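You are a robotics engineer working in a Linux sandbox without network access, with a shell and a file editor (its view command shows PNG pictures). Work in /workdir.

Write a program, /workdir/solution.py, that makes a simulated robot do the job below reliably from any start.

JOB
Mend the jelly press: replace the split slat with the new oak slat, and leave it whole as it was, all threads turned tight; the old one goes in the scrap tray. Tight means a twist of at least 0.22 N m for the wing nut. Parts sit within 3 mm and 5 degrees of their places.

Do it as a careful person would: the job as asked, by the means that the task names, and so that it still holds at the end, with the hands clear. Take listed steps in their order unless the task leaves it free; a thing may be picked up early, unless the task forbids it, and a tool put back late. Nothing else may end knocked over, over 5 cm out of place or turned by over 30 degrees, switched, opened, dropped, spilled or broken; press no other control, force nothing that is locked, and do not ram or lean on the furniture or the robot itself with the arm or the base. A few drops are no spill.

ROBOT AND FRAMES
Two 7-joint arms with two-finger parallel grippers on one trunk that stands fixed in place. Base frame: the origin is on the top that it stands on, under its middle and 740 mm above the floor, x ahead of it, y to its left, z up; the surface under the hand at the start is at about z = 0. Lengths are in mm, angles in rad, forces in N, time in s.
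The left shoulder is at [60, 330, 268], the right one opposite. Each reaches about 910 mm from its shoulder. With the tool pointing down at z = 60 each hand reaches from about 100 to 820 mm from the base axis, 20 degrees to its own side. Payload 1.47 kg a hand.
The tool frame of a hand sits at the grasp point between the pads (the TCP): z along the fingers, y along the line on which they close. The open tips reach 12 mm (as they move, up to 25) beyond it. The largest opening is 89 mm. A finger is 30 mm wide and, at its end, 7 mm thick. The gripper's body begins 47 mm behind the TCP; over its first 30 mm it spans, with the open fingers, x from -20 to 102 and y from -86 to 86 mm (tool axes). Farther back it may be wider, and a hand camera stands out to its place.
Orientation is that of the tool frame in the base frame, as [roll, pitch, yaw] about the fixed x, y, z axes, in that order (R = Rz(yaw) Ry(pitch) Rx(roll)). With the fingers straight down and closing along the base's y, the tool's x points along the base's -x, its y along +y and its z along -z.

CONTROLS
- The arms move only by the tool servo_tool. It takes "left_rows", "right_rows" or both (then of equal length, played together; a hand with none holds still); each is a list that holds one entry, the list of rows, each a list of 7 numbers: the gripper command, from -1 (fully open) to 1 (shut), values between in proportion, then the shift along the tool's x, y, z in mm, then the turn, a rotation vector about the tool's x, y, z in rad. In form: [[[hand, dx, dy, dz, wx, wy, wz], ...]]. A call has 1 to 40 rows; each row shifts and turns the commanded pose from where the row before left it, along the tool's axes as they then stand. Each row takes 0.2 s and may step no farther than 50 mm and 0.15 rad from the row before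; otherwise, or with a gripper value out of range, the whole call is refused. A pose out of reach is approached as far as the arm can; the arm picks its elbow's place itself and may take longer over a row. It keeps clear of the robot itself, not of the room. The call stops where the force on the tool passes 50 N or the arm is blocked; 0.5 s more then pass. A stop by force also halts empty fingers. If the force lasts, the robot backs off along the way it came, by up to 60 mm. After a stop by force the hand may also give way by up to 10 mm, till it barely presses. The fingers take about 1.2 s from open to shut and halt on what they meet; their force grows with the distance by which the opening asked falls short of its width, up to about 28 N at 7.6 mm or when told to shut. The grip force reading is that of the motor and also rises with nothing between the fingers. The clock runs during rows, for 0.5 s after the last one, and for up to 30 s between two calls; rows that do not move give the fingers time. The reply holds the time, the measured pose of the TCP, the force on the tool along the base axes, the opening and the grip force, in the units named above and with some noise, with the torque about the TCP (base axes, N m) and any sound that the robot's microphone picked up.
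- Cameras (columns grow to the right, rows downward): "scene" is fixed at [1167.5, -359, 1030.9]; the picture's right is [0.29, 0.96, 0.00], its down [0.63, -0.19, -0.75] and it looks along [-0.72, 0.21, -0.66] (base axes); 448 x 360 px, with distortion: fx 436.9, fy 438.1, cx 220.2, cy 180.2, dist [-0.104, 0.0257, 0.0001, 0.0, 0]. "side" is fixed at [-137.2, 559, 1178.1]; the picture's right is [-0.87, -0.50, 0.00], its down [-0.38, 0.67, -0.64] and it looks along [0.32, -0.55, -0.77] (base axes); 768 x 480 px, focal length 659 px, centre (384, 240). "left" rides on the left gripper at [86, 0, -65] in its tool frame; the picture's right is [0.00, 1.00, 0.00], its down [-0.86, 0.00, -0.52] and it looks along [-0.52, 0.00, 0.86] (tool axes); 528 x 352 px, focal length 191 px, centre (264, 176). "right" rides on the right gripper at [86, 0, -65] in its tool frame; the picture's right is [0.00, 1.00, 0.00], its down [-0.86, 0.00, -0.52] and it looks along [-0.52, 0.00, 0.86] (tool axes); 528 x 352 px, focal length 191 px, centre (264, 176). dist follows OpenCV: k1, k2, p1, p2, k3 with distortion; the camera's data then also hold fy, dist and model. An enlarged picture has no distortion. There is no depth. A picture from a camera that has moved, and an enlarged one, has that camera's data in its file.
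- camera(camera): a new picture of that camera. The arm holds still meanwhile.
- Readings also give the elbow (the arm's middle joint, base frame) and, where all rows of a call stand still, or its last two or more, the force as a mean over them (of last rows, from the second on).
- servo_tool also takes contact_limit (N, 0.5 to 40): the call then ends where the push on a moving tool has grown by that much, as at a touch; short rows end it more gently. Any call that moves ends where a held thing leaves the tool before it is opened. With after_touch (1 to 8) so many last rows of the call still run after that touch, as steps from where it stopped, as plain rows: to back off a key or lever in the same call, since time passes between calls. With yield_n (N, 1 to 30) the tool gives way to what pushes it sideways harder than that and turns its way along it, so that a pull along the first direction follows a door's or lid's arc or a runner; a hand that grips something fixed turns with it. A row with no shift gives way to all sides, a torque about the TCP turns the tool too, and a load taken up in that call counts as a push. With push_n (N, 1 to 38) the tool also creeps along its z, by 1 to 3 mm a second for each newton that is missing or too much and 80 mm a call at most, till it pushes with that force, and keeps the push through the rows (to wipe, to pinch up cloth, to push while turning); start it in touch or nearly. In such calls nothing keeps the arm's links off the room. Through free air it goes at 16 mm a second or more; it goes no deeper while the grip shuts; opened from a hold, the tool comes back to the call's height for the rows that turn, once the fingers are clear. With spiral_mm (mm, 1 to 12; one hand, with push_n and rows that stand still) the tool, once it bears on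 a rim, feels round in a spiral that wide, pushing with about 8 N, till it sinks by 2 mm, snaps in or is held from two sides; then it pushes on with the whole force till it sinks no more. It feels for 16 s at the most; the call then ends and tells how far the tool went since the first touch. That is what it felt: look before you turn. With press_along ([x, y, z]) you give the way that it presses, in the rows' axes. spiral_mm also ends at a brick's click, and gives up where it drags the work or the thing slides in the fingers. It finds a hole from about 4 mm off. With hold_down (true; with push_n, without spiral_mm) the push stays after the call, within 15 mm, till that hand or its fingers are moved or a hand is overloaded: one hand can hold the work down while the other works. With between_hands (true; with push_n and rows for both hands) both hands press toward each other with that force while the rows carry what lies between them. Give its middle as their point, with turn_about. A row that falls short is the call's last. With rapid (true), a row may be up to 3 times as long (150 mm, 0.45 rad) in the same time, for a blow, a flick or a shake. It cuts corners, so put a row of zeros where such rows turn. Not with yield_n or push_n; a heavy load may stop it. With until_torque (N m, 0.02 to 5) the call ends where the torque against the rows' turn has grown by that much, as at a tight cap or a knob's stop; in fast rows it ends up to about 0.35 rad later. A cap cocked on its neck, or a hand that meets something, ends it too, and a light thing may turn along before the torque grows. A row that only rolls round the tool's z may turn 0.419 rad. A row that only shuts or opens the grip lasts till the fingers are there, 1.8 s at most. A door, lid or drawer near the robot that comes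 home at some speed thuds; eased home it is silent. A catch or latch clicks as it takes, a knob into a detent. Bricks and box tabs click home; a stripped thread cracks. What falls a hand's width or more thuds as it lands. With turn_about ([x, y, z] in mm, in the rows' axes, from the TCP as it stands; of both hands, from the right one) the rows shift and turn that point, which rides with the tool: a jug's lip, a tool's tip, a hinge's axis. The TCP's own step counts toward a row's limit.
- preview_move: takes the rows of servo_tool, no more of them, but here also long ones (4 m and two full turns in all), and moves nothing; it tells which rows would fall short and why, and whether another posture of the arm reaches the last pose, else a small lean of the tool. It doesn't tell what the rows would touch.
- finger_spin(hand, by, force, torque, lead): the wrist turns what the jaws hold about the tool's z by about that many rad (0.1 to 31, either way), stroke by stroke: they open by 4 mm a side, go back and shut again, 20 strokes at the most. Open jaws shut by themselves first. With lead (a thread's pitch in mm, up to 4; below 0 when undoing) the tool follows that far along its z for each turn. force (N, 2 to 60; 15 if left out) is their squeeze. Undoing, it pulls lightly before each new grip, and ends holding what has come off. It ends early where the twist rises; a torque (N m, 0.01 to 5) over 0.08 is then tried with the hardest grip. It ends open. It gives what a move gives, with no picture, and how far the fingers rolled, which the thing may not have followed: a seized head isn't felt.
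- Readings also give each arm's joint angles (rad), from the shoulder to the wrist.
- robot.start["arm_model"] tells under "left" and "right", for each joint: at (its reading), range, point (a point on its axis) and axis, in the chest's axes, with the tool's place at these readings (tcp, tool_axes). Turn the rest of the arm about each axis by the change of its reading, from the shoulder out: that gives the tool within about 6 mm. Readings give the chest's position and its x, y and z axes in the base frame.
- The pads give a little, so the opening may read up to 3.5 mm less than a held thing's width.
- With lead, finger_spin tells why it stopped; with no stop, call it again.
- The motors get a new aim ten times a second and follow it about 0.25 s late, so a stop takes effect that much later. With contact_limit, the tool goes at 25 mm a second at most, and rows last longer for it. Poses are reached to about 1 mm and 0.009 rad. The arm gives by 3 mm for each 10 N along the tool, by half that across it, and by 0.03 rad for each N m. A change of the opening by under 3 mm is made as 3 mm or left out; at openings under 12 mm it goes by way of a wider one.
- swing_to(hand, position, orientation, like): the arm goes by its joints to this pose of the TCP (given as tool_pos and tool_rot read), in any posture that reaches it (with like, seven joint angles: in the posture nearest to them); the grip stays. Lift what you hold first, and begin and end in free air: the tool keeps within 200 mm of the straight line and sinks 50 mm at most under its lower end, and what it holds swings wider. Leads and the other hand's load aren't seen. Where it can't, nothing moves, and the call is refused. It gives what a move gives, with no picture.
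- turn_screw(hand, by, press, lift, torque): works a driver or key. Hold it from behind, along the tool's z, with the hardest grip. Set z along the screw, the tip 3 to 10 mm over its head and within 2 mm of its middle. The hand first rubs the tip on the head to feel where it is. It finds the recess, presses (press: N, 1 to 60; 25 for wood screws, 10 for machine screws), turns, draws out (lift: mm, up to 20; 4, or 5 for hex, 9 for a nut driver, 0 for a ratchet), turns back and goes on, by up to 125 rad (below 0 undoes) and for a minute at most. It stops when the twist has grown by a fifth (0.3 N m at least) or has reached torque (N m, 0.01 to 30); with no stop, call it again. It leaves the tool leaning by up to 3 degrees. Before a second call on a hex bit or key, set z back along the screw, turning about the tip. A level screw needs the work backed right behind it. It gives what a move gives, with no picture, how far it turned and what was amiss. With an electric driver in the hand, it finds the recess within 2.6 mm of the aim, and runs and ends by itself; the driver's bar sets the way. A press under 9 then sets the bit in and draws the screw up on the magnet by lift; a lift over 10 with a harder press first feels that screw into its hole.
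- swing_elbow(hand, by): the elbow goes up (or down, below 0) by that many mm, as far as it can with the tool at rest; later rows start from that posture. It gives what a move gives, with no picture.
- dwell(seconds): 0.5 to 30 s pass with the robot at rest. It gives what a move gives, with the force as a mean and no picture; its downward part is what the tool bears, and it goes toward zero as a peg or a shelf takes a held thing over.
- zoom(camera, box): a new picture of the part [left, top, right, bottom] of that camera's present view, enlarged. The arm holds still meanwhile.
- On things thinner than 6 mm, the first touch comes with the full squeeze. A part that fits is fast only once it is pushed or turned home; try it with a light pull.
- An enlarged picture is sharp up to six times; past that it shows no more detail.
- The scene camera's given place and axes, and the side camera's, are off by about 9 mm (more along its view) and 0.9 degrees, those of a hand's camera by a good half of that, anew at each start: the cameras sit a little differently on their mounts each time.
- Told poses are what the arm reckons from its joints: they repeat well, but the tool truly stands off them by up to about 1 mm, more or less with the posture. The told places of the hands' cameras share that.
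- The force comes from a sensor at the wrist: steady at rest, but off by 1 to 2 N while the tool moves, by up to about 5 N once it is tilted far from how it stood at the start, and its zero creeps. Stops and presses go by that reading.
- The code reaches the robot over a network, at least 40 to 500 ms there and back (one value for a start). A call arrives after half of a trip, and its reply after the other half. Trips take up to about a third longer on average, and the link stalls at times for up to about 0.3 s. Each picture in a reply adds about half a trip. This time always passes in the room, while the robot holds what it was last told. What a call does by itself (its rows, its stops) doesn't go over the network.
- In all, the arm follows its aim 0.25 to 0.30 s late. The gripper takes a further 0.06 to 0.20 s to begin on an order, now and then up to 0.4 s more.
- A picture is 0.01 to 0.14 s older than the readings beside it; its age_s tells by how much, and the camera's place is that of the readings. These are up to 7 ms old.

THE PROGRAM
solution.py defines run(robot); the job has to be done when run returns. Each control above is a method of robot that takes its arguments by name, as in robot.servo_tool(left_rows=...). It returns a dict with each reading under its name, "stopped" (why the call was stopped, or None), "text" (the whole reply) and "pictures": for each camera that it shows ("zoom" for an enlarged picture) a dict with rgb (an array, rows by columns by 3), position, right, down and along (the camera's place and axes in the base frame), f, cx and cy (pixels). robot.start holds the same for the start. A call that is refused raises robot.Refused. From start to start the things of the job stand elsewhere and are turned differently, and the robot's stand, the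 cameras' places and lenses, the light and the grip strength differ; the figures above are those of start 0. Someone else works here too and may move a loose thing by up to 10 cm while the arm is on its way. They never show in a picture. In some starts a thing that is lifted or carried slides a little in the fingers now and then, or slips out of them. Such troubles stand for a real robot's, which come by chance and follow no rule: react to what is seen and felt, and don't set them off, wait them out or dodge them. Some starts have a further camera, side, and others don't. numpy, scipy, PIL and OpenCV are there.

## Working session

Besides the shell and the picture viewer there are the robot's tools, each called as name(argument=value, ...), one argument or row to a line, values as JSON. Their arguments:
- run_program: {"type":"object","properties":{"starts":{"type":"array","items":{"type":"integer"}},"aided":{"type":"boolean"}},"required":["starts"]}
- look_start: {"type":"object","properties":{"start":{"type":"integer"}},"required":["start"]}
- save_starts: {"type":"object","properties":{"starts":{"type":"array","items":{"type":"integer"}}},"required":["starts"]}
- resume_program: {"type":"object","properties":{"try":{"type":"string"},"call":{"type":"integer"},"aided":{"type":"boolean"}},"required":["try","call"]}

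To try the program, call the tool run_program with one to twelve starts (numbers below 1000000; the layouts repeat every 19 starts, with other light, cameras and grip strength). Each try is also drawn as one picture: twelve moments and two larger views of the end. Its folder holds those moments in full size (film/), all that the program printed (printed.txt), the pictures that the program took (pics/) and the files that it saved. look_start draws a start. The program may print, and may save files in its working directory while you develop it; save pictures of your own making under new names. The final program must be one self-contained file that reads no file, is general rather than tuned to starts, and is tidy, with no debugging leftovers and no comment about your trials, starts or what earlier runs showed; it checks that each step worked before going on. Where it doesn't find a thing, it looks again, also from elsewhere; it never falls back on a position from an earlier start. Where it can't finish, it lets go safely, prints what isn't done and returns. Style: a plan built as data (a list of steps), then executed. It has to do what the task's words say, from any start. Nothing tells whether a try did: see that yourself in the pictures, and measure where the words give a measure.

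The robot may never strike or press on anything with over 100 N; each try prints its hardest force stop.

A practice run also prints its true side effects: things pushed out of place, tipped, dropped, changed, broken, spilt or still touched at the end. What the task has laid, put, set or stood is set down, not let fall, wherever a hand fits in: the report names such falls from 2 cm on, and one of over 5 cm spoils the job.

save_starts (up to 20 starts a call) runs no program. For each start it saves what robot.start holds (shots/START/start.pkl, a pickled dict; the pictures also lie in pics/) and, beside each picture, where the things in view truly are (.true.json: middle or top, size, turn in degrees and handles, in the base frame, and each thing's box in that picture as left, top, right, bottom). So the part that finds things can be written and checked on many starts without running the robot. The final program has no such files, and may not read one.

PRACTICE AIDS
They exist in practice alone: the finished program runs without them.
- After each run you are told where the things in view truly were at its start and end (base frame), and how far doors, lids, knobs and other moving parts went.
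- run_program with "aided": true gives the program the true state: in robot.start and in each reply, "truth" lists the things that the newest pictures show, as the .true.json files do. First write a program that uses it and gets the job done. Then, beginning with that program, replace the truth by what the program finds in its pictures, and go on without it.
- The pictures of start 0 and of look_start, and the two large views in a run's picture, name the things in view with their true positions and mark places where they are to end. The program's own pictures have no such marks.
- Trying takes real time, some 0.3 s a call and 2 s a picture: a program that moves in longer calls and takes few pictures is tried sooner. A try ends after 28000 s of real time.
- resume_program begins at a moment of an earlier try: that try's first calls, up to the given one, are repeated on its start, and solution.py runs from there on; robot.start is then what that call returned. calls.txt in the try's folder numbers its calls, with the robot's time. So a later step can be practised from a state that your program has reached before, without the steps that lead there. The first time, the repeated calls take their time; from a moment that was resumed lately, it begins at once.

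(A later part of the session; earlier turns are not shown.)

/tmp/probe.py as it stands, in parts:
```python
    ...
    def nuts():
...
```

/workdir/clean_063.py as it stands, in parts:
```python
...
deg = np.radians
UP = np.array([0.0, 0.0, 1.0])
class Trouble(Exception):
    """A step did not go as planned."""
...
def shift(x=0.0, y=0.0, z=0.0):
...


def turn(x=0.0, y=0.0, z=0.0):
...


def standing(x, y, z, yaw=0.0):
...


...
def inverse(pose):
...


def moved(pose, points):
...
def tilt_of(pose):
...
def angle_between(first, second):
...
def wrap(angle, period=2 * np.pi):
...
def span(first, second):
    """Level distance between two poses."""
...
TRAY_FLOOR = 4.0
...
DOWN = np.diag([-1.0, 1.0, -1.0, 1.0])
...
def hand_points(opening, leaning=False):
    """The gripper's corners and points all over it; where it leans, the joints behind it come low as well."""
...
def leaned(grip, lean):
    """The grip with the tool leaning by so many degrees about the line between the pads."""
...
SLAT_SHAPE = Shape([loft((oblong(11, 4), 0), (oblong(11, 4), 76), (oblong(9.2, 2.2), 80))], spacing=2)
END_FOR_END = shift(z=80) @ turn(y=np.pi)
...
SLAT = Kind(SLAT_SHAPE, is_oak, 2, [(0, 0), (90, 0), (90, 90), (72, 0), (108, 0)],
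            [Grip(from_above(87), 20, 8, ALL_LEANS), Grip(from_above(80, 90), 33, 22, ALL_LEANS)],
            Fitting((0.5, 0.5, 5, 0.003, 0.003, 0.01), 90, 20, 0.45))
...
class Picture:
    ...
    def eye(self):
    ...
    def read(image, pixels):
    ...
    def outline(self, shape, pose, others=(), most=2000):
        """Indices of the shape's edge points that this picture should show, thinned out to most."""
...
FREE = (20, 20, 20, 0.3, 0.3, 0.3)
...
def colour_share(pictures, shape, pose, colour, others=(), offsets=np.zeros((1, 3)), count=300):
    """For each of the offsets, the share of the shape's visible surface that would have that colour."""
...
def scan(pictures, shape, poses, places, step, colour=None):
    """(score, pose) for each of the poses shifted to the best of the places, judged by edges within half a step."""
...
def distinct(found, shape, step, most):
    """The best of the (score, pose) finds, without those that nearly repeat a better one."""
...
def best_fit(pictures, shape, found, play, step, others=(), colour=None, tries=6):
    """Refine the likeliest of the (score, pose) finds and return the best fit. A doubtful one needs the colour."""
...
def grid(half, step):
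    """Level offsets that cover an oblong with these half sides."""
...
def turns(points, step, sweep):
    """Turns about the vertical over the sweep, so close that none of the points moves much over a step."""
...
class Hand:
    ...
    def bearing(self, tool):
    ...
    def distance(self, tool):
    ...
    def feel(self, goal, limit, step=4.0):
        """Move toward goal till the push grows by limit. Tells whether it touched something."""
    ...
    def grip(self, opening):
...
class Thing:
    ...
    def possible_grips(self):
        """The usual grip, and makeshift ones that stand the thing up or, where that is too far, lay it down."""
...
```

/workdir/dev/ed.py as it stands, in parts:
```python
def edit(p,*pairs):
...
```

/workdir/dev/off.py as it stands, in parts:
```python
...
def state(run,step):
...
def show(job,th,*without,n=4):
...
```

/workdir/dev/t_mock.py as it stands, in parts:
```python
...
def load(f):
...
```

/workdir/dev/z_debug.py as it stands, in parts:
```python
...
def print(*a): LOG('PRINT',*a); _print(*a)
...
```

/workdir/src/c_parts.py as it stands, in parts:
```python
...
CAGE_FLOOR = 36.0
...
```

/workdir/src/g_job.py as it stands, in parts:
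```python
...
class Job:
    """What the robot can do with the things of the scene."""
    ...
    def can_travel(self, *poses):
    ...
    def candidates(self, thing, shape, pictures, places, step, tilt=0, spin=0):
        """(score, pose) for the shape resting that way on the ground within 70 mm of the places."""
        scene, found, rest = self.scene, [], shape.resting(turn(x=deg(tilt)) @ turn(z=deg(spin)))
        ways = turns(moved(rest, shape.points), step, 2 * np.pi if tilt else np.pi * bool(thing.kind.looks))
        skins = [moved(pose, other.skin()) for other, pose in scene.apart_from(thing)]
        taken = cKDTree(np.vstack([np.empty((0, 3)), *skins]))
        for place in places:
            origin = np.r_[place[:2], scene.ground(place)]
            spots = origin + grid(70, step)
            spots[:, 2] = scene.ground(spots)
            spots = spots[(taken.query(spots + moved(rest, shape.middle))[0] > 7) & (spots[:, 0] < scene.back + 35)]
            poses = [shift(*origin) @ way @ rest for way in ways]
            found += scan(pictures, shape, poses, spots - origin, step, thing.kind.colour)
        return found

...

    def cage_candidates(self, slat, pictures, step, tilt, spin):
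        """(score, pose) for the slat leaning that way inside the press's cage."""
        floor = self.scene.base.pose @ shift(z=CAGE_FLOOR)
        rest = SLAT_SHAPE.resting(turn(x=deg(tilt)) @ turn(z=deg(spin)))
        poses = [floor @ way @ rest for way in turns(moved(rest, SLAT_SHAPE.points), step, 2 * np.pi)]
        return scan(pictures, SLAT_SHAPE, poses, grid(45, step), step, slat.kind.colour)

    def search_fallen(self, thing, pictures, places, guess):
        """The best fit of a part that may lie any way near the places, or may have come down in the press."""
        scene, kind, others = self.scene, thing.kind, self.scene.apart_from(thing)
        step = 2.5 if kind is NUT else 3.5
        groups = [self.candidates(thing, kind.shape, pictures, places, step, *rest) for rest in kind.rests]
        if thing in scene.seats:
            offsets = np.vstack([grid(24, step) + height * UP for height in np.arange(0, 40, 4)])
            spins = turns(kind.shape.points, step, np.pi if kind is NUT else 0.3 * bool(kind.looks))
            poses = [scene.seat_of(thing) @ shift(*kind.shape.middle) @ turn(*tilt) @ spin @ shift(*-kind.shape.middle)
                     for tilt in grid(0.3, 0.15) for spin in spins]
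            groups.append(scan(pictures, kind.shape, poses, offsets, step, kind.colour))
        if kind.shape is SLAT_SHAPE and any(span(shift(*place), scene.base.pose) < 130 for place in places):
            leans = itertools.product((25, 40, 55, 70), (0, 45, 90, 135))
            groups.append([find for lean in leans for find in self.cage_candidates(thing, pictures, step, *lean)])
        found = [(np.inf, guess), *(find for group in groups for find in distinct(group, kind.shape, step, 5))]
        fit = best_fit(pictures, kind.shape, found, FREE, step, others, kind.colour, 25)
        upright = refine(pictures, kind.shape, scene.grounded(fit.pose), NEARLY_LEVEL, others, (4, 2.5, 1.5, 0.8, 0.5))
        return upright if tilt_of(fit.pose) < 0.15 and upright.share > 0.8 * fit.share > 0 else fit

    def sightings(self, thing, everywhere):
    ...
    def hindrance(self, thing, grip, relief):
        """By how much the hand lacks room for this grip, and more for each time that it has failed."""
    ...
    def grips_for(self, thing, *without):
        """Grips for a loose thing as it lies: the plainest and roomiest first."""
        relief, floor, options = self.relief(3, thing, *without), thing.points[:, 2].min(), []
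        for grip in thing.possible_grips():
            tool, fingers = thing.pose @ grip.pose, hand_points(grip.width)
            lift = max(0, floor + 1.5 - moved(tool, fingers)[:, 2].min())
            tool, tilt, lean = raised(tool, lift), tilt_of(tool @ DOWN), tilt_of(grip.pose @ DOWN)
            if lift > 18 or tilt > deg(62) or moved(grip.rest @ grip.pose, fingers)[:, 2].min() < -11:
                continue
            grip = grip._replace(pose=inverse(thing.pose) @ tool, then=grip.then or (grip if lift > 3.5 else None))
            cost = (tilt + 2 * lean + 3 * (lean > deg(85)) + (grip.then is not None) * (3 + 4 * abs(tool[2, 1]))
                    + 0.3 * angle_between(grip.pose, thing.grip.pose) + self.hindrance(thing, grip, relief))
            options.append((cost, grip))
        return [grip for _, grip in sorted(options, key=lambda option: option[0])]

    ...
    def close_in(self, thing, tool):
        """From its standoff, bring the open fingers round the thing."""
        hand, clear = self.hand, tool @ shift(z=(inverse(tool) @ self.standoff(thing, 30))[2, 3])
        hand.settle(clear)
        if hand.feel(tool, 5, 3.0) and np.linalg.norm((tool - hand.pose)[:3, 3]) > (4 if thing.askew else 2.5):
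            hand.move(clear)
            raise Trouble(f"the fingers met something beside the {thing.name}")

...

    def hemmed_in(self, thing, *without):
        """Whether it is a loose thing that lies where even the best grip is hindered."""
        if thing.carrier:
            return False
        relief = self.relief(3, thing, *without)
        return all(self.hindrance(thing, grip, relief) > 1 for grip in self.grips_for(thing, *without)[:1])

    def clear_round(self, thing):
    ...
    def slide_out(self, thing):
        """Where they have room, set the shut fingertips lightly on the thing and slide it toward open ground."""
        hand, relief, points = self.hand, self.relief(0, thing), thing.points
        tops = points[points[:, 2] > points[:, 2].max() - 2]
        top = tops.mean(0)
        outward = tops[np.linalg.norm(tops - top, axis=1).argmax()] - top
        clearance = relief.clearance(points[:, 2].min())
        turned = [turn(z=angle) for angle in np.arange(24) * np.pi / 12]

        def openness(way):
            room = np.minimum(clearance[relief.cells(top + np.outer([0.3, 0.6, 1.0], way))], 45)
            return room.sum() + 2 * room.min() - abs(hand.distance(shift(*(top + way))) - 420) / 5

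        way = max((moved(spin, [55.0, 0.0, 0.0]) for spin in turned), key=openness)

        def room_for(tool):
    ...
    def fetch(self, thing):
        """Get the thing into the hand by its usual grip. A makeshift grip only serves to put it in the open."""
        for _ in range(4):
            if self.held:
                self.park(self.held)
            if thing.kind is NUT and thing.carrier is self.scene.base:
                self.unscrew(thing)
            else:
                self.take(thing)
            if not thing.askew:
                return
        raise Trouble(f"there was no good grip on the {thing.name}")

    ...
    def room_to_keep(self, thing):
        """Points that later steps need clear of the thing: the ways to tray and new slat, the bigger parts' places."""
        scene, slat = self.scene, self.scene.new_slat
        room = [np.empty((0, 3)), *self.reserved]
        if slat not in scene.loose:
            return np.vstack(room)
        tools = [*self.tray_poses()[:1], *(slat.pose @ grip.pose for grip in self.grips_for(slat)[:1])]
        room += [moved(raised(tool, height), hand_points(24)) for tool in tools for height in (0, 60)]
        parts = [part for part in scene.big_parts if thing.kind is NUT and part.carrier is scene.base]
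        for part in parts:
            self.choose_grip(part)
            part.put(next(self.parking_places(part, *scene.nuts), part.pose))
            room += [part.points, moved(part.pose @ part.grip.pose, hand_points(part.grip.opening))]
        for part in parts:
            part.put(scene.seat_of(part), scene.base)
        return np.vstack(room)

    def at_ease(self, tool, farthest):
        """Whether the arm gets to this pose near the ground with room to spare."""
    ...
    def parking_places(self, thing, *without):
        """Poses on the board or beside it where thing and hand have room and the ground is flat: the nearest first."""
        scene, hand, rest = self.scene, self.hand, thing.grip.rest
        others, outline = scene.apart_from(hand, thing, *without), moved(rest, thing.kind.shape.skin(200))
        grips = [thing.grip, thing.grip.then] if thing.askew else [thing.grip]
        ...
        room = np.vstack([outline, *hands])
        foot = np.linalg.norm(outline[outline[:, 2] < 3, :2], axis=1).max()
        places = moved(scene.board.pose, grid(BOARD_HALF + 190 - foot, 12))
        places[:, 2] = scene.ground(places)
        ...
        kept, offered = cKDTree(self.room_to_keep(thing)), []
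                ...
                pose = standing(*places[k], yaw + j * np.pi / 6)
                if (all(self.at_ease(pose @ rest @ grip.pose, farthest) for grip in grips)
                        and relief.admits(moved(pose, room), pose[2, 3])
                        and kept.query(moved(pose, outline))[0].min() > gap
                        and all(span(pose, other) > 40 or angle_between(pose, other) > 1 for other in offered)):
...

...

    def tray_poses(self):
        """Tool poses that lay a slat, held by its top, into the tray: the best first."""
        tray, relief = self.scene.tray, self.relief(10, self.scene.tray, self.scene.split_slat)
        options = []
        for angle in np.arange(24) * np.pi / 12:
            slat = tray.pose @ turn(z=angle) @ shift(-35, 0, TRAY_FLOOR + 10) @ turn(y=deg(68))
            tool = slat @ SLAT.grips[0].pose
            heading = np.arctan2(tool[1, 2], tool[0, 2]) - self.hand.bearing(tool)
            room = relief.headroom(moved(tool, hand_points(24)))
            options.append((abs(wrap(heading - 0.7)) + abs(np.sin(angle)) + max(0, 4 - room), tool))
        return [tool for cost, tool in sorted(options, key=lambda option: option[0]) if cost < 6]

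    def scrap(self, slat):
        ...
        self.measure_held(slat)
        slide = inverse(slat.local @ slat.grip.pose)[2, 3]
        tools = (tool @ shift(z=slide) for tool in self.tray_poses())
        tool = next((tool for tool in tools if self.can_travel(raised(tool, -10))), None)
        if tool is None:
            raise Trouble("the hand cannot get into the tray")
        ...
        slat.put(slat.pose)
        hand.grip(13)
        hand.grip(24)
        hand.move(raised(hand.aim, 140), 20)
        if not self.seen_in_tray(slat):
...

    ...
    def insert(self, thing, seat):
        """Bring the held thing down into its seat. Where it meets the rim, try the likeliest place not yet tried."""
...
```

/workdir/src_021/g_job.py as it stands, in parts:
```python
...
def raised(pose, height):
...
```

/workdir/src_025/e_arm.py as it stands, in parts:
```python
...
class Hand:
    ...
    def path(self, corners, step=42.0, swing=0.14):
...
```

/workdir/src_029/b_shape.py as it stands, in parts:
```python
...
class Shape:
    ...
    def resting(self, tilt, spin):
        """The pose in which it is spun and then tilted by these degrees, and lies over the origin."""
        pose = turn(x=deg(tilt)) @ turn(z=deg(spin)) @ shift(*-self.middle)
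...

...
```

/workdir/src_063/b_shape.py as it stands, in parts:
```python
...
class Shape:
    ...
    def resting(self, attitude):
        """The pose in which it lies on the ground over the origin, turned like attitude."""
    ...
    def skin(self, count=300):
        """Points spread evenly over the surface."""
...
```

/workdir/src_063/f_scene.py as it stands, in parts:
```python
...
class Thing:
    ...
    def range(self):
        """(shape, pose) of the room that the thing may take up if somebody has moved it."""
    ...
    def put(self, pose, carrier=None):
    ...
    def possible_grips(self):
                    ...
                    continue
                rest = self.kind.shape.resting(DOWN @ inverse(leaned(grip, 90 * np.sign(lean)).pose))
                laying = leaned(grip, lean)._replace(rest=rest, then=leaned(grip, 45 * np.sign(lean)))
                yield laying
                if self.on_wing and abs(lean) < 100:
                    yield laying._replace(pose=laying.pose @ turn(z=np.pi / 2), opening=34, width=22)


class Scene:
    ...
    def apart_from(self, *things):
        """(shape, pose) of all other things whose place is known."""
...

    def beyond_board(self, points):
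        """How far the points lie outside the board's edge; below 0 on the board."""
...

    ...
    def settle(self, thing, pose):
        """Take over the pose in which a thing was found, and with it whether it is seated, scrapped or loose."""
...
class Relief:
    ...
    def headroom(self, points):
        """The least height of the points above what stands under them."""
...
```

View /tmp/m.png

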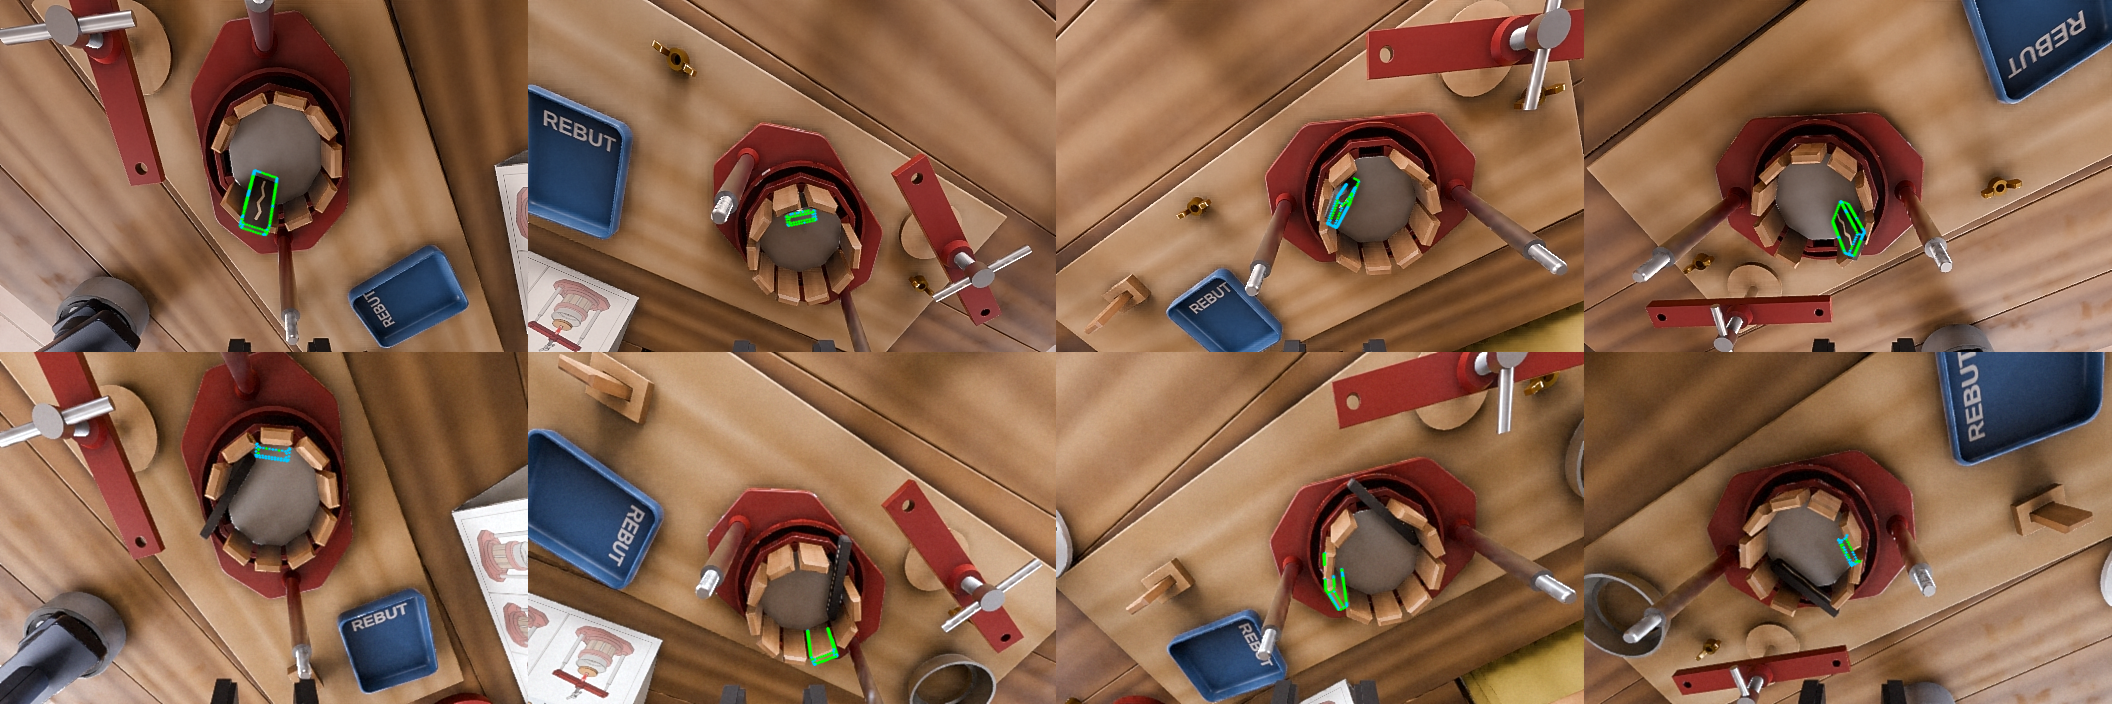

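```bash
cd /workdir && cat > /tmp/e4.py <<'EOF'
import sys; sys.path.insert(0,'dev')
from ed import edit
edit('f_scene.py',
('''                rest = self.kind.shape.resting(DOWN @ inverse(leaned(grip, 90 * np.sign(lean)).pose))
                laying = leaned(grip, lean)._replace(rest=rest, then=leaned(grip, 45 * np.sign(lean)))
                yield laying
                if self.on_wing and abs(lean) < 100:
                    yield laying._replace(pose=laying.pose @ turn(z=np.pi / 2), opening=34, width=22)
''','''                for end in [np.eye(4), END_FOR_END] if self.kind.shape is SLAT_SHAPE else [np.eye(4)]:
                    rest = self.kind.shape.resting(DOWN @ inverse(end @ leaned(grip, 90 * np.sign(lean)).pose))
                    then = min(leaned(grip, 45), leaned(grip, -45), key=lambda other: (rest @ other.pose)[2, 2])
                    laying = grip._replace(pose=end @ leaned(grip, lean).pose, rest=rest, then=then)
                    yield laying
                    if self.on_wing and abs(lean) < 100:
                        yield laying._replace(pose=laying.pose @ turn(z=np.pi / 2), opening=34, width=22)
'''))
edit('g_job.py',
('''        skins = [moved(pose, other.skin()) for other, pose in scene.apart_from(thing)]
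        taken = cKDTree(np.vstack([np.empty((0, 3)), *skins]))
''','''        taken = scene.surfaces(thing)
'''),
('''            spots = spots[(taken.query(spots + moved(rest, shape.middle))[0] > 7) & (spots[:, 0] < scene.back + 35)]
''','''            spots = spots[(70 < spots[:, 0]) & (spots[:, 0] < scene.back + 35)]
            spots = spots[taken.query(spots + moved(rest, shape.middle))[0] > 7]
'''),
('''    def cage_candidates(self, slat, pictures, step, tilt, spin):
        """(score, pose) for the slat leaning that way inside the press's cage."""
        floor = self.scene.base.pose @ shift(z=CAGE_FLOOR)
        rest = SLAT_SHAPE.resting(turn(x=deg(tilt)) @ turn(z=deg(spin)))
        poses = [floor @ way @ rest for way in turns(moved(rest, SLAT_SHAPE.points), step, 2 * np.pi)]
        return scan(pictures, SLAT_SHAPE, poses, grid(45, step), step, slat.kind.colour)
''','''    def cage_candidates(self, slat, pictures, step):
        """(score, pose) for the slat lying or leaning on the floor of the press's cage."""
        floor, colour, taken = self.scene.base.pose @ shift(z=CAGE_FLOOR), slat.kind.colour, self.scene.surfaces(slat)
        offsets, spine, found = grid(50, step), np.outer(np.arange(8, 80, 16), UP), []
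        for tilt, spin in itertools.product((12, 25, 40, 55, 72, 90), (0, 45, 90, 135)):
            rest = SLAT_SHAPE.resting(turn(x=deg(tilt)) @ turn(z=deg(spin)))
            for way in turns(moved(rest, SLAT_SHAPE.points), step, 2 * np.pi):
                pose = floor @ way @ rest
                free = taken.query(offsets[:, None] + moved(pose, spine), distance_upper_bound=3.5)[0].min(1) > 3.5
                found += scan(pictures, SLAT_SHAPE, [pose], offsets[free], step, colour)
        return [(score * colour_share(pictures, SLAT_SHAPE, pose, colour, count=80)[0], pose) for score, pose in found]
'''),
('''        if kind.shape is SLAT_SHAPE and any(span(shift(*place), scene.base.pose) < 130 for place in places):
            leans = itertools.product((25, 40, 55, 70), (0, 45, 90, 135))
            groups.append([find for lean in leans for find in self.cage_candidates(thing, pictures, step, *lean)])
        found = [(np.inf, guess), *(find for group in groups for find in distinct(group, kind.shape, step, 5))]
        fit = best_fit(pictures, kind.shape, found, FREE, step, others, kind.colour, 25)
''','''        found = [(np.inf, guess), *(find for group in groups for find in distinct(group, kind.shape, step, 5))]
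        if kind.shape is SLAT_SHAPE and any(span(shift(*place), scene.base.pose) < 130 for place in places):
            found += distinct(self.cage_candidates(thing, pictures, step), kind.shape, step, 20)
        fit = best_fit(pictures, kind.shape, found, FREE, step, others, kind.colour, 45)
'''),
('''        hand.settle(clear)
        if hand.feel(tool, 5, 3.0)''','''        if thing.askew and hand.feel(clear, 8, 5.0):
            raise Trouble("something stood in the way")
        hand.settle(clear)
        if hand.feel(tool, 5, 3.0)'''),
('''        """Get the thing into the hand by its usual grip. A makeshift grip only serves to put it in the open."""
''','''        """Get the thing into the hand by its usual grip. A makeshift grip only serves to scrap or to park it."""
'''),
('''            if not thing.askew:
                return
        raise Trouble(f"there was no good grip''','''            if not thing.askew or thing is self.scene.split_slat:
                return
        raise Trouble(f"there was no good grip'''),
('''        foot = np.linalg.norm(outline[outline[:, 2] < 3, :2], axis=1).max()
''','''        sole = outline[outline[:, 2] < 3]
        foot = np.abs(sole[:, :2]).max(0).min()
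'''),
('''                if (all(self.at_ease(pose @ rest @ grip.pose, farthest) for grip in grips)
''','''                if (all(self.at_ease(pose @ rest @ grip.pose, farthest) for grip in grips)
                        and np.abs(scene.beyond_board(moved(pose, sole))).min() > 8
'''),
('''    def tray_poses(self):
        """Tool poses that lay a slat, held by its top, into the tray: the best first."""
        tray, relief = self.scene.tray, self.relief(10, self.scene.tray, self.scene.split_slat)
        options = []
        for angle in np.arange(24) * np.pi / 12:
            slat = tray.pose @ turn(z=angle) @ shift(-35, 0, TRAY_FLOOR + 10) @ turn(y=deg(68))
            tool = slat @ SLAT.grips[0].pose
            heading = np.arctan2(tool[1, 2], tool[0, 2]) - self.hand.bearing(tool)
            room = relief.headroom(moved(tool, hand_points(24)))
            options.append((abs(wrap(heading - 0.7)) + abs(np.sin(angle)) + max(0, 4 - room), tool))
        return [tool for cost, tool in sorted(options, key=lambda option: option[0]) if cost < 6]
''','''    def tray_poses(self, grip, grasp):
        """Tool poses that lay a slat into the tray, with the tool at grasp on one of its ends: the best first."""
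        tray, relief = self.scene.tray, self.relief(10, self.scene.tray, self.scene.split_slat)
        slope, end = shift(-35, 0, TRAY_FLOOR + 10) @ turn(y=deg(68)), END_FOR_END if grasp[2, 3] < 40 else np.eye(4)
        ways = [slope @ turn(z=quarter * np.pi / 2) @ end @ grasp for quarter in range(4)]
        way = min(ways, key=lambda way: 4 * abs(way[2, 1]) + 2 * way[2, 2] - 0.2 * way[2, 0])
        options = []
        for angle in np.arange(24) * np.pi / 12:
            tool = tray.pose @ turn(z=angle) @ way
            heading = np.arctan2(tool[1, 2], tool[0, 2]) - self.hand.bearing(tool)
            room = relief.headroom(moved(tool, hand_points(grip.opening + 4)))
            options.append((abs(wrap(heading - 0.7)) + abs(np.sin(angle)) + max(0, 4 - room), tool))
        return [tool for cost, tool in sorted(options, key=lambda option: option[0]) if cost < 6]
'''),
('''        tools = [*self.tray_poses()[:1], *(slat.pose @ grip.pose for grip in self.grips_for(slat)[:1])]
''','''        usual = SLAT.grips[0]
        tools = [*self.tray_poses(usual, usual.pose)[:1], *(slat.pose @ grip.pose for grip in self.grips_for(slat)[:1])]
'''),
('''        slide = inverse(slat.local @ slat.grip.pose)[2, 3]
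        tools = (tool @ shift(z=slide) for tool in self.tray_poses())
        tool = next((tool for tool in tools if self.can_travel(raised(tool, -10))), None)
''','''        tools = self.tray_poses(slat.grip, inverse(slat.local))
        tool = next((tool for tool in tools if self.can_travel(raised(tool, -10))), None)
'''),
('''        hand.grip(13)
        hand.grip(24)
''','''        hand.grip(slat.grip.width + 5)
        hand.grip(slat.grip.opening + 4)
'''),
('''        relief = self.relief(3, thing, *without)
        return all(self.hindrance(thing, grip, relief) > 1 for grip in self.grips_for(thing, *without)[:1])
''','''        return self.least_hindrance(thing, *without) > 1
'''),
('''    def hemmed_in(self, thing, *without):
        """Whether it is a loose thing that lies where even the best grip is hindered."""
        if thing.carrier:
            return False
        return self.least_hindrance(thing, *without) > 1
''','''    def least_hindrance(self, thing, *without):
        relief = self.relief(3, thing, *without)
        return next((self.hindrance(thing, grip, relief) for grip in self.grips_for(thing, *without)), np.inf)

    def hemmed_in(self, thing, *without):
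        """Whether it is a loose thing that lies where even the best grip is hindered."""
        return not thing.carrier and self.least_hindrance(thing, *without) > 1
'''),
('''        hand, relief, points = self.hand, self.relief(0, thing), thing.points
        tops''','''        hand, relief, points, pose = self.hand, self.relief(0, thing), thing.points, thing.pose
        tops'''),
('''            return room.sum() + 2 * room.min() - abs(hand.distance(shift(*(top + way))) - 420) / 5

        way = max((moved(spin, [55.0, 0.0, 0.0]) for spin in turned), key=openness)
''','''            thing.put(shift(*way) @ pose)
            return (room.sum() + 2 * room.min() - abs(hand.distance(shift(*(top + way))) - 420) / 5
                    - 2 * min(self.least_hindrance(thing), 30))

        way = max((moved(spin, [55.0, 0.0, 0.0]) for spin in turned), key=openness)
        thing.put(pose)
'''),
)
edit('f_scene.py',
('''    def beyond_board(self, points):''','''    def surfaces(self, *things):
        """A search tree of points all over the other things."""
        skins = [moved(pose, shape.skin()) for shape, pose in self.apart_from(*things)]
        return cKDTree(np.vstack([np.empty((0, 3)), *skins]))

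    def beyond_board(self, points):'''))
EOF
python /tmp/e4.py; ./build.sh; python dev/lint.py; grep -n "def skin" -A8 src/b_shape.py
cat > /tmp/o5.py <<'EOF'
exec(open('dev/off.py').read())
import clean_063 as O
for run,step,cs,near in (('065_start288',9,0,0),('065_start294',10,0,0),('065_start290',9,0,0),('065_start292',9,0,0),('065_start293',10,0,0),('065_start289',10,(365,367),(314,82)),('065_start291',9,(334,336),(170,-240)),('065_start285',9,(308,310),(290,40)),('065_start287',9,(306,308),(260,-20))):
    job=state(run,step); sc=job.scene; th=sc.split_slat if step==9 else sc.new_slat
    if cs:
        t=time.time(); th.put(standing(*near,12)); f=job.search_fallen(th,[job.pic(c) for c in cs],[np.r_[near,12.]],th.pose); print('   fit %.2f/%.2f'%(f.share,f.weakest),f.count,'%.0fs'%(time.time()-t)); pickle.dump(f.pose,open('/tmp/%s.pose'%run,'wb'))
    P=pickle.load(open('/tmp/%s.pose'%run,'rb'))
    if run.endswith('294'): P=P@END_FOR_END
    th.put(P); print(run,th.middle,P[:3,2]); show(job,th,n=2)
    if job.hemmed_in(th): print('   freed by',[(o.name,job.hemmed_in(o)) for o in [*sc.nuts,*sc.big_parts] if not job.hemmed_in(th,o)])
    th.grip=g=job.grips_for(th)[0]
    if step==10: print('   places',[p[:2,3] for p in itertools.islice(job.parking_places(th),3)])
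    else:
        T=job.tray_poses(g,g.pose); print('   tray',len(T),[(t[:3,3],t[:3,2],t[:3,0]) for t in T[:1]])
    u=SLAT.grips[0]; a=job.tray_poses(u,u.pose); b=O.Job.tray_poses(job); assert len(a)==len(b) and np.allclose(a,b)
EOF
python /tmp/o5.py
```

```text
106:    def skin(self, count=300):
107-        """Points spread evenly over the surface."""
108-        a, b, c = self.triangles.transpose(1, 0, 2)
109-        area = np.cumsum(np.linalg.norm(np.cross(b - a, c - a), axis=1))
110-        pick = np.searchsorted(area, (np.arange(count) + 0.5) * area[-1] / count)
111-        weights = np.random.default_rng(0).dirichlet(np.ones(3), count)
112-        return np.einsum("nk,nki->ni", weights, self.triangles[pick])
113-
114-
065_start288 [186.21  32.63  24.19] [-0.2  -0.98  0.02]
    h 17.1 open 20 tilt 1 lean 90 rest 1.6 [180.   3.  41.] [ 0.   -0.02 -1.  ]
    h 27.3 open 20 tilt 23 lean 112 rest 1.6 [181.   8.  43.] [-0.07 -0.39 -0.92]
   freed by [('first wing nut', False)]
   tray 24 [(array([ 331.91, -198.87,   67.43]), array([ 0.19,  0.33, -0.93]), array([-0.46, -0.81, -0.37]))]
065_start294 [214.97 -71.31  29.58] [-0.89 -0.24 -0.38]
    h 0.0 open 33 tilt 1 lean 112 rest 1.6 [193. -77.  39.] [ 0.01 -0.01 -1.  ]
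    h 0.0 open 33 tilt 1 lean 112 rest 1.6 [193. -77.  39.] [ 0.01 -0.01 -1.  ]
   places [array([ 385.15, -502.11]), array([ 337.33, -506.3 ]), array([ 418.91, -475.06])]
065_start290 [244.31  32.5   15.88] [ 0.69 -0.73  0.01]
    h 0.0 open 33 tilt 0 lean 90 rest 1.6 [228.  50.  39.] [ 0.01 -0.   -1.  ]
    h 0.0 open 33 tilt 0 lean 90 rest 1.6 [228.  50.  39.] [ 0.01 -0.   -1.  ]
   tray 21 [(array([ 427.77, -141.3 ,   71.28]), array([ 0.27,  0.26, -0.93]), array([-0.68, -0.63, -0.37]))]
065_start292 [374.65 -32.89  16.32] [0.97 0.26 0.02]
    h 99.3 open 33 tilt 21 lean 68 rest 1.6 [357. -38.  43.] [-0.34 -0.1  -0.93]
    h 110.4 open 33 tilt 1 lean 90 rest 1.6 [351. -39.  39.] [ 0.02 -0.   -1.  ]
   freed by []
   tray 24 [(array([ 388.12, -292.14,   72.26]), array([ 0.55,  0.43, -0.72]), array([0.57, 0.44, 0.69]))]
065_start293 [250.2  -52.15  35.93] [ 0.67 -0.7   0.24]
    h 4.3 open 33 tilt 21 lean 55 rest 0.0 [271. -73.  57.] [-0.27  0.24 -0.93]
    h 5.7 open 33 tilt 21 lean 55 rest 0.0 [271. -73.  57.] [-0.27  0.24 -0.93]
   freed by [('yoke', False)]
   places [array([389.8 ,  72.78]), array([ 435.1 , -104.29]), array([ 411.88, -331.42])]
   fit 0.85/0.75 254 9s
065_start289 [314.13  82.82  52.82] [ 0.79 -0.61 -0.  ]
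    h 2.1 open 33 tilt 0 lean 90 rest 1.6 [295.  97.  76.] [-0.  0. -1.]
    h 2.1 open 33 tilt 0 lean 90 rest 1.6 [295.  97.  76.] [-0.  0. -1.]
   freed by [('yoke', False)]
   places [array([ 298.9 , -458.09]), array([ 346.73, -462.13]), array([ 286.94, -457.08])]
   fit 0.93/0.84 262 6s
065_start291 [ 150.16 -274.63   23.54] [-0.49 -0.87  0.  ]
    h 233.4 open 20 tilt 0 lean 90 rest 1.6 [ 165. -248.   39.] [-0. -0. -1.]
    h 240.4 open 20 tilt 0 lean 90 rest 1.6 [ 165. -248.   39.] [-0. -0. -1.]
   freed by []
   tray 24 [(array([ 333.2 , -280.15,   67.43]), array([ 0.27,  0.26, -0.93]), array([0.66, 0.65, 0.37]))]
   fit 0.76/0.67 208 16s
065_start285 [264.54  33.61  87.81] [-0.19 -0.16  0.97]
    h 2.4 open 20 tilt 14 lean 0 rest 0.0 [256.  26. 133.] [ 0.19  0.16 -0.97]
    h 5.7 open 33 tilt 6 lean 20 rest 0.0 [261.  31. 127.] [-0.08 -0.06 -0.99]
   freed by []
   tray 4 [(array([ 349.26, -226.04,   58.59]), array([-0.09,  0.92, -0.37]), array([-0.04,  0.37,  0.93]))]
   fit 0.60/0.39 260 16s
065_start287 [257.46  13.09  60.8 ] [-0.94 -0.32  0.11]
    h 44.2 open 20 tilt 6 lean 90 rest 1.6 [230.   4.  80.] [-0.11 -0.03 -0.99]
    h 49.3 open 20 tilt 6 lean 90 rest 1.6 [230.   4.  80.] [-0.11 -0.03 -0.99]
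   freed by []
   tray 24 [(array([ 315.28, -206.88,   67.43]), array([ 0.08,  0.37, -0.93]), array([-0.2 , -0.91, -0.37]))]
```

```bash
cd /workdir && cat > /tmp/e5.py <<'EOF'
import sys; sys.path.insert(0,'dev')
from ed import edit
edit('g_job.py',
('''            cost = (tilt + 2 * lean + 3 * (lean > deg(85)) + (grip.then is not None) * (3 + 4 * abs(tool[2, 1]))
                    + 0.3 * angle_between(grip.pose, thing.grip.pose) + self.hindrance(thing, grip, relief))
''','''            righting = 2 * lean if tilt_of(grip.rest) < 1 else 3 + 2 * max(lean, np.pi - lean)
            cost = (tilt + righting * (thing is not self.scene.split_slat)
                    + (grip.then is not None) * (3 + 4 * abs(tool[2, 1]))
                    + 0.3 * angle_between(grip.pose, thing.grip.pose) + self.hindrance(thing, grip, relief))
'''))
EOF
python /tmp/e5.py; ./build.sh; python dev/lint.py
cat > /tmp/o6.py <<'EOF'
exec(open('dev/off.py').read())
import clean_063 as O
job=state('065_start286',10); sc=job.scene
for th in (sc.new_slat,sc.split_slat,sc.nuts[0]):
    old=th.pose,th.carrier
    for tilt,spin in th.kind.rests[:3]:
        th.grip=th.kind.grips[0]; th.put(standing(330,-500,0,0.5)@th.kind.shape.resting(turn(x=deg(tilt))@turn(z=deg(spin)))); print(th.name,tilt,spin); show(job,th,n=1)
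        g=job.grips_for(th)[0]
        if g.then: print('      then tilt',np.degrees(tilt_of(g.rest@g.then.pose@DOWN)).round())
    th.put(*old)
# every laying grip must have a follow-up grip from above
for th in (sc.new_slat,sc.nuts[0]):
    print({round(np.degrees(tilt_of(g.rest@g.then.pose@DOWN))) for g in th.possible_grips() if g.then})
EOF
python /tmp/o6.py; python dev/t_mock.py runs/063_start272; ./build.sh dev/z_debug.py /tmp/m.py; cat /tmp/m.py
```

```text
new slat 0 0
    h 0.0 open 20 tilt 0 lean 0 rest 0.0 [ 330. -500.   87.] [ 0.  0. -1.]
new slat 90 0
    h 0.0 open 33 tilt 50 lean 40 rest 0.0 [ 347. -532.   30.] [-0.37  0.67 -0.64]
      then tilt 0.0
new slat 90 90
    h 0.0 open 20 tilt 50 lean 40 rest 0.0 [ 351. -538.   38.] [-0.37  0.67 -0.64]
      then tilt 0.0
split slat 0 0
    h 0.0 open 20 tilt 0 lean 0 rest 0.0 [ 330. -500.   87.] [ 0.  0. -1.]
split slat 90 0
    h 0.0 open 33 tilt 0 lean 90 rest 1.6 [ 342. -521.   27.] [-0. -0. -1.]
      then tilt 45.0
split slat 90 90
    h 0.0 open 20 tilt 0 lean 90 rest 1.6 [ 345. -527.   27.] [-0. -0. -1.]
      then tilt 45.0
first wing nut 0 0
    h 0.0 open 32 tilt 0 lean 0 rest 0.0 [ 330. -500.   28.] [ 0.  0. -1.]
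first wing nut 55 0
    h 0.0 open 50 tilt 55 lean 0 rest 0.0 [ 336. -512.   28.] [-0.39  0.72 -0.57]
      then tilt 0.0
first wing nut 95 14
    h 0.0 open 50 tilt 55 lean 40 rest 0.0 [ 337. -512.   28.] [-0.39  0.72 -0.57]
      then tilt 0.0
{0, 45}
{0, 45}
runs/063_start272 [237. -73.] [ 316. -296.] [ 205. -235.] 15s
_DROPS.update({9:None,10:None})
_plan1=_plan
def _plan(job): return _plan1(job)[:11]
```

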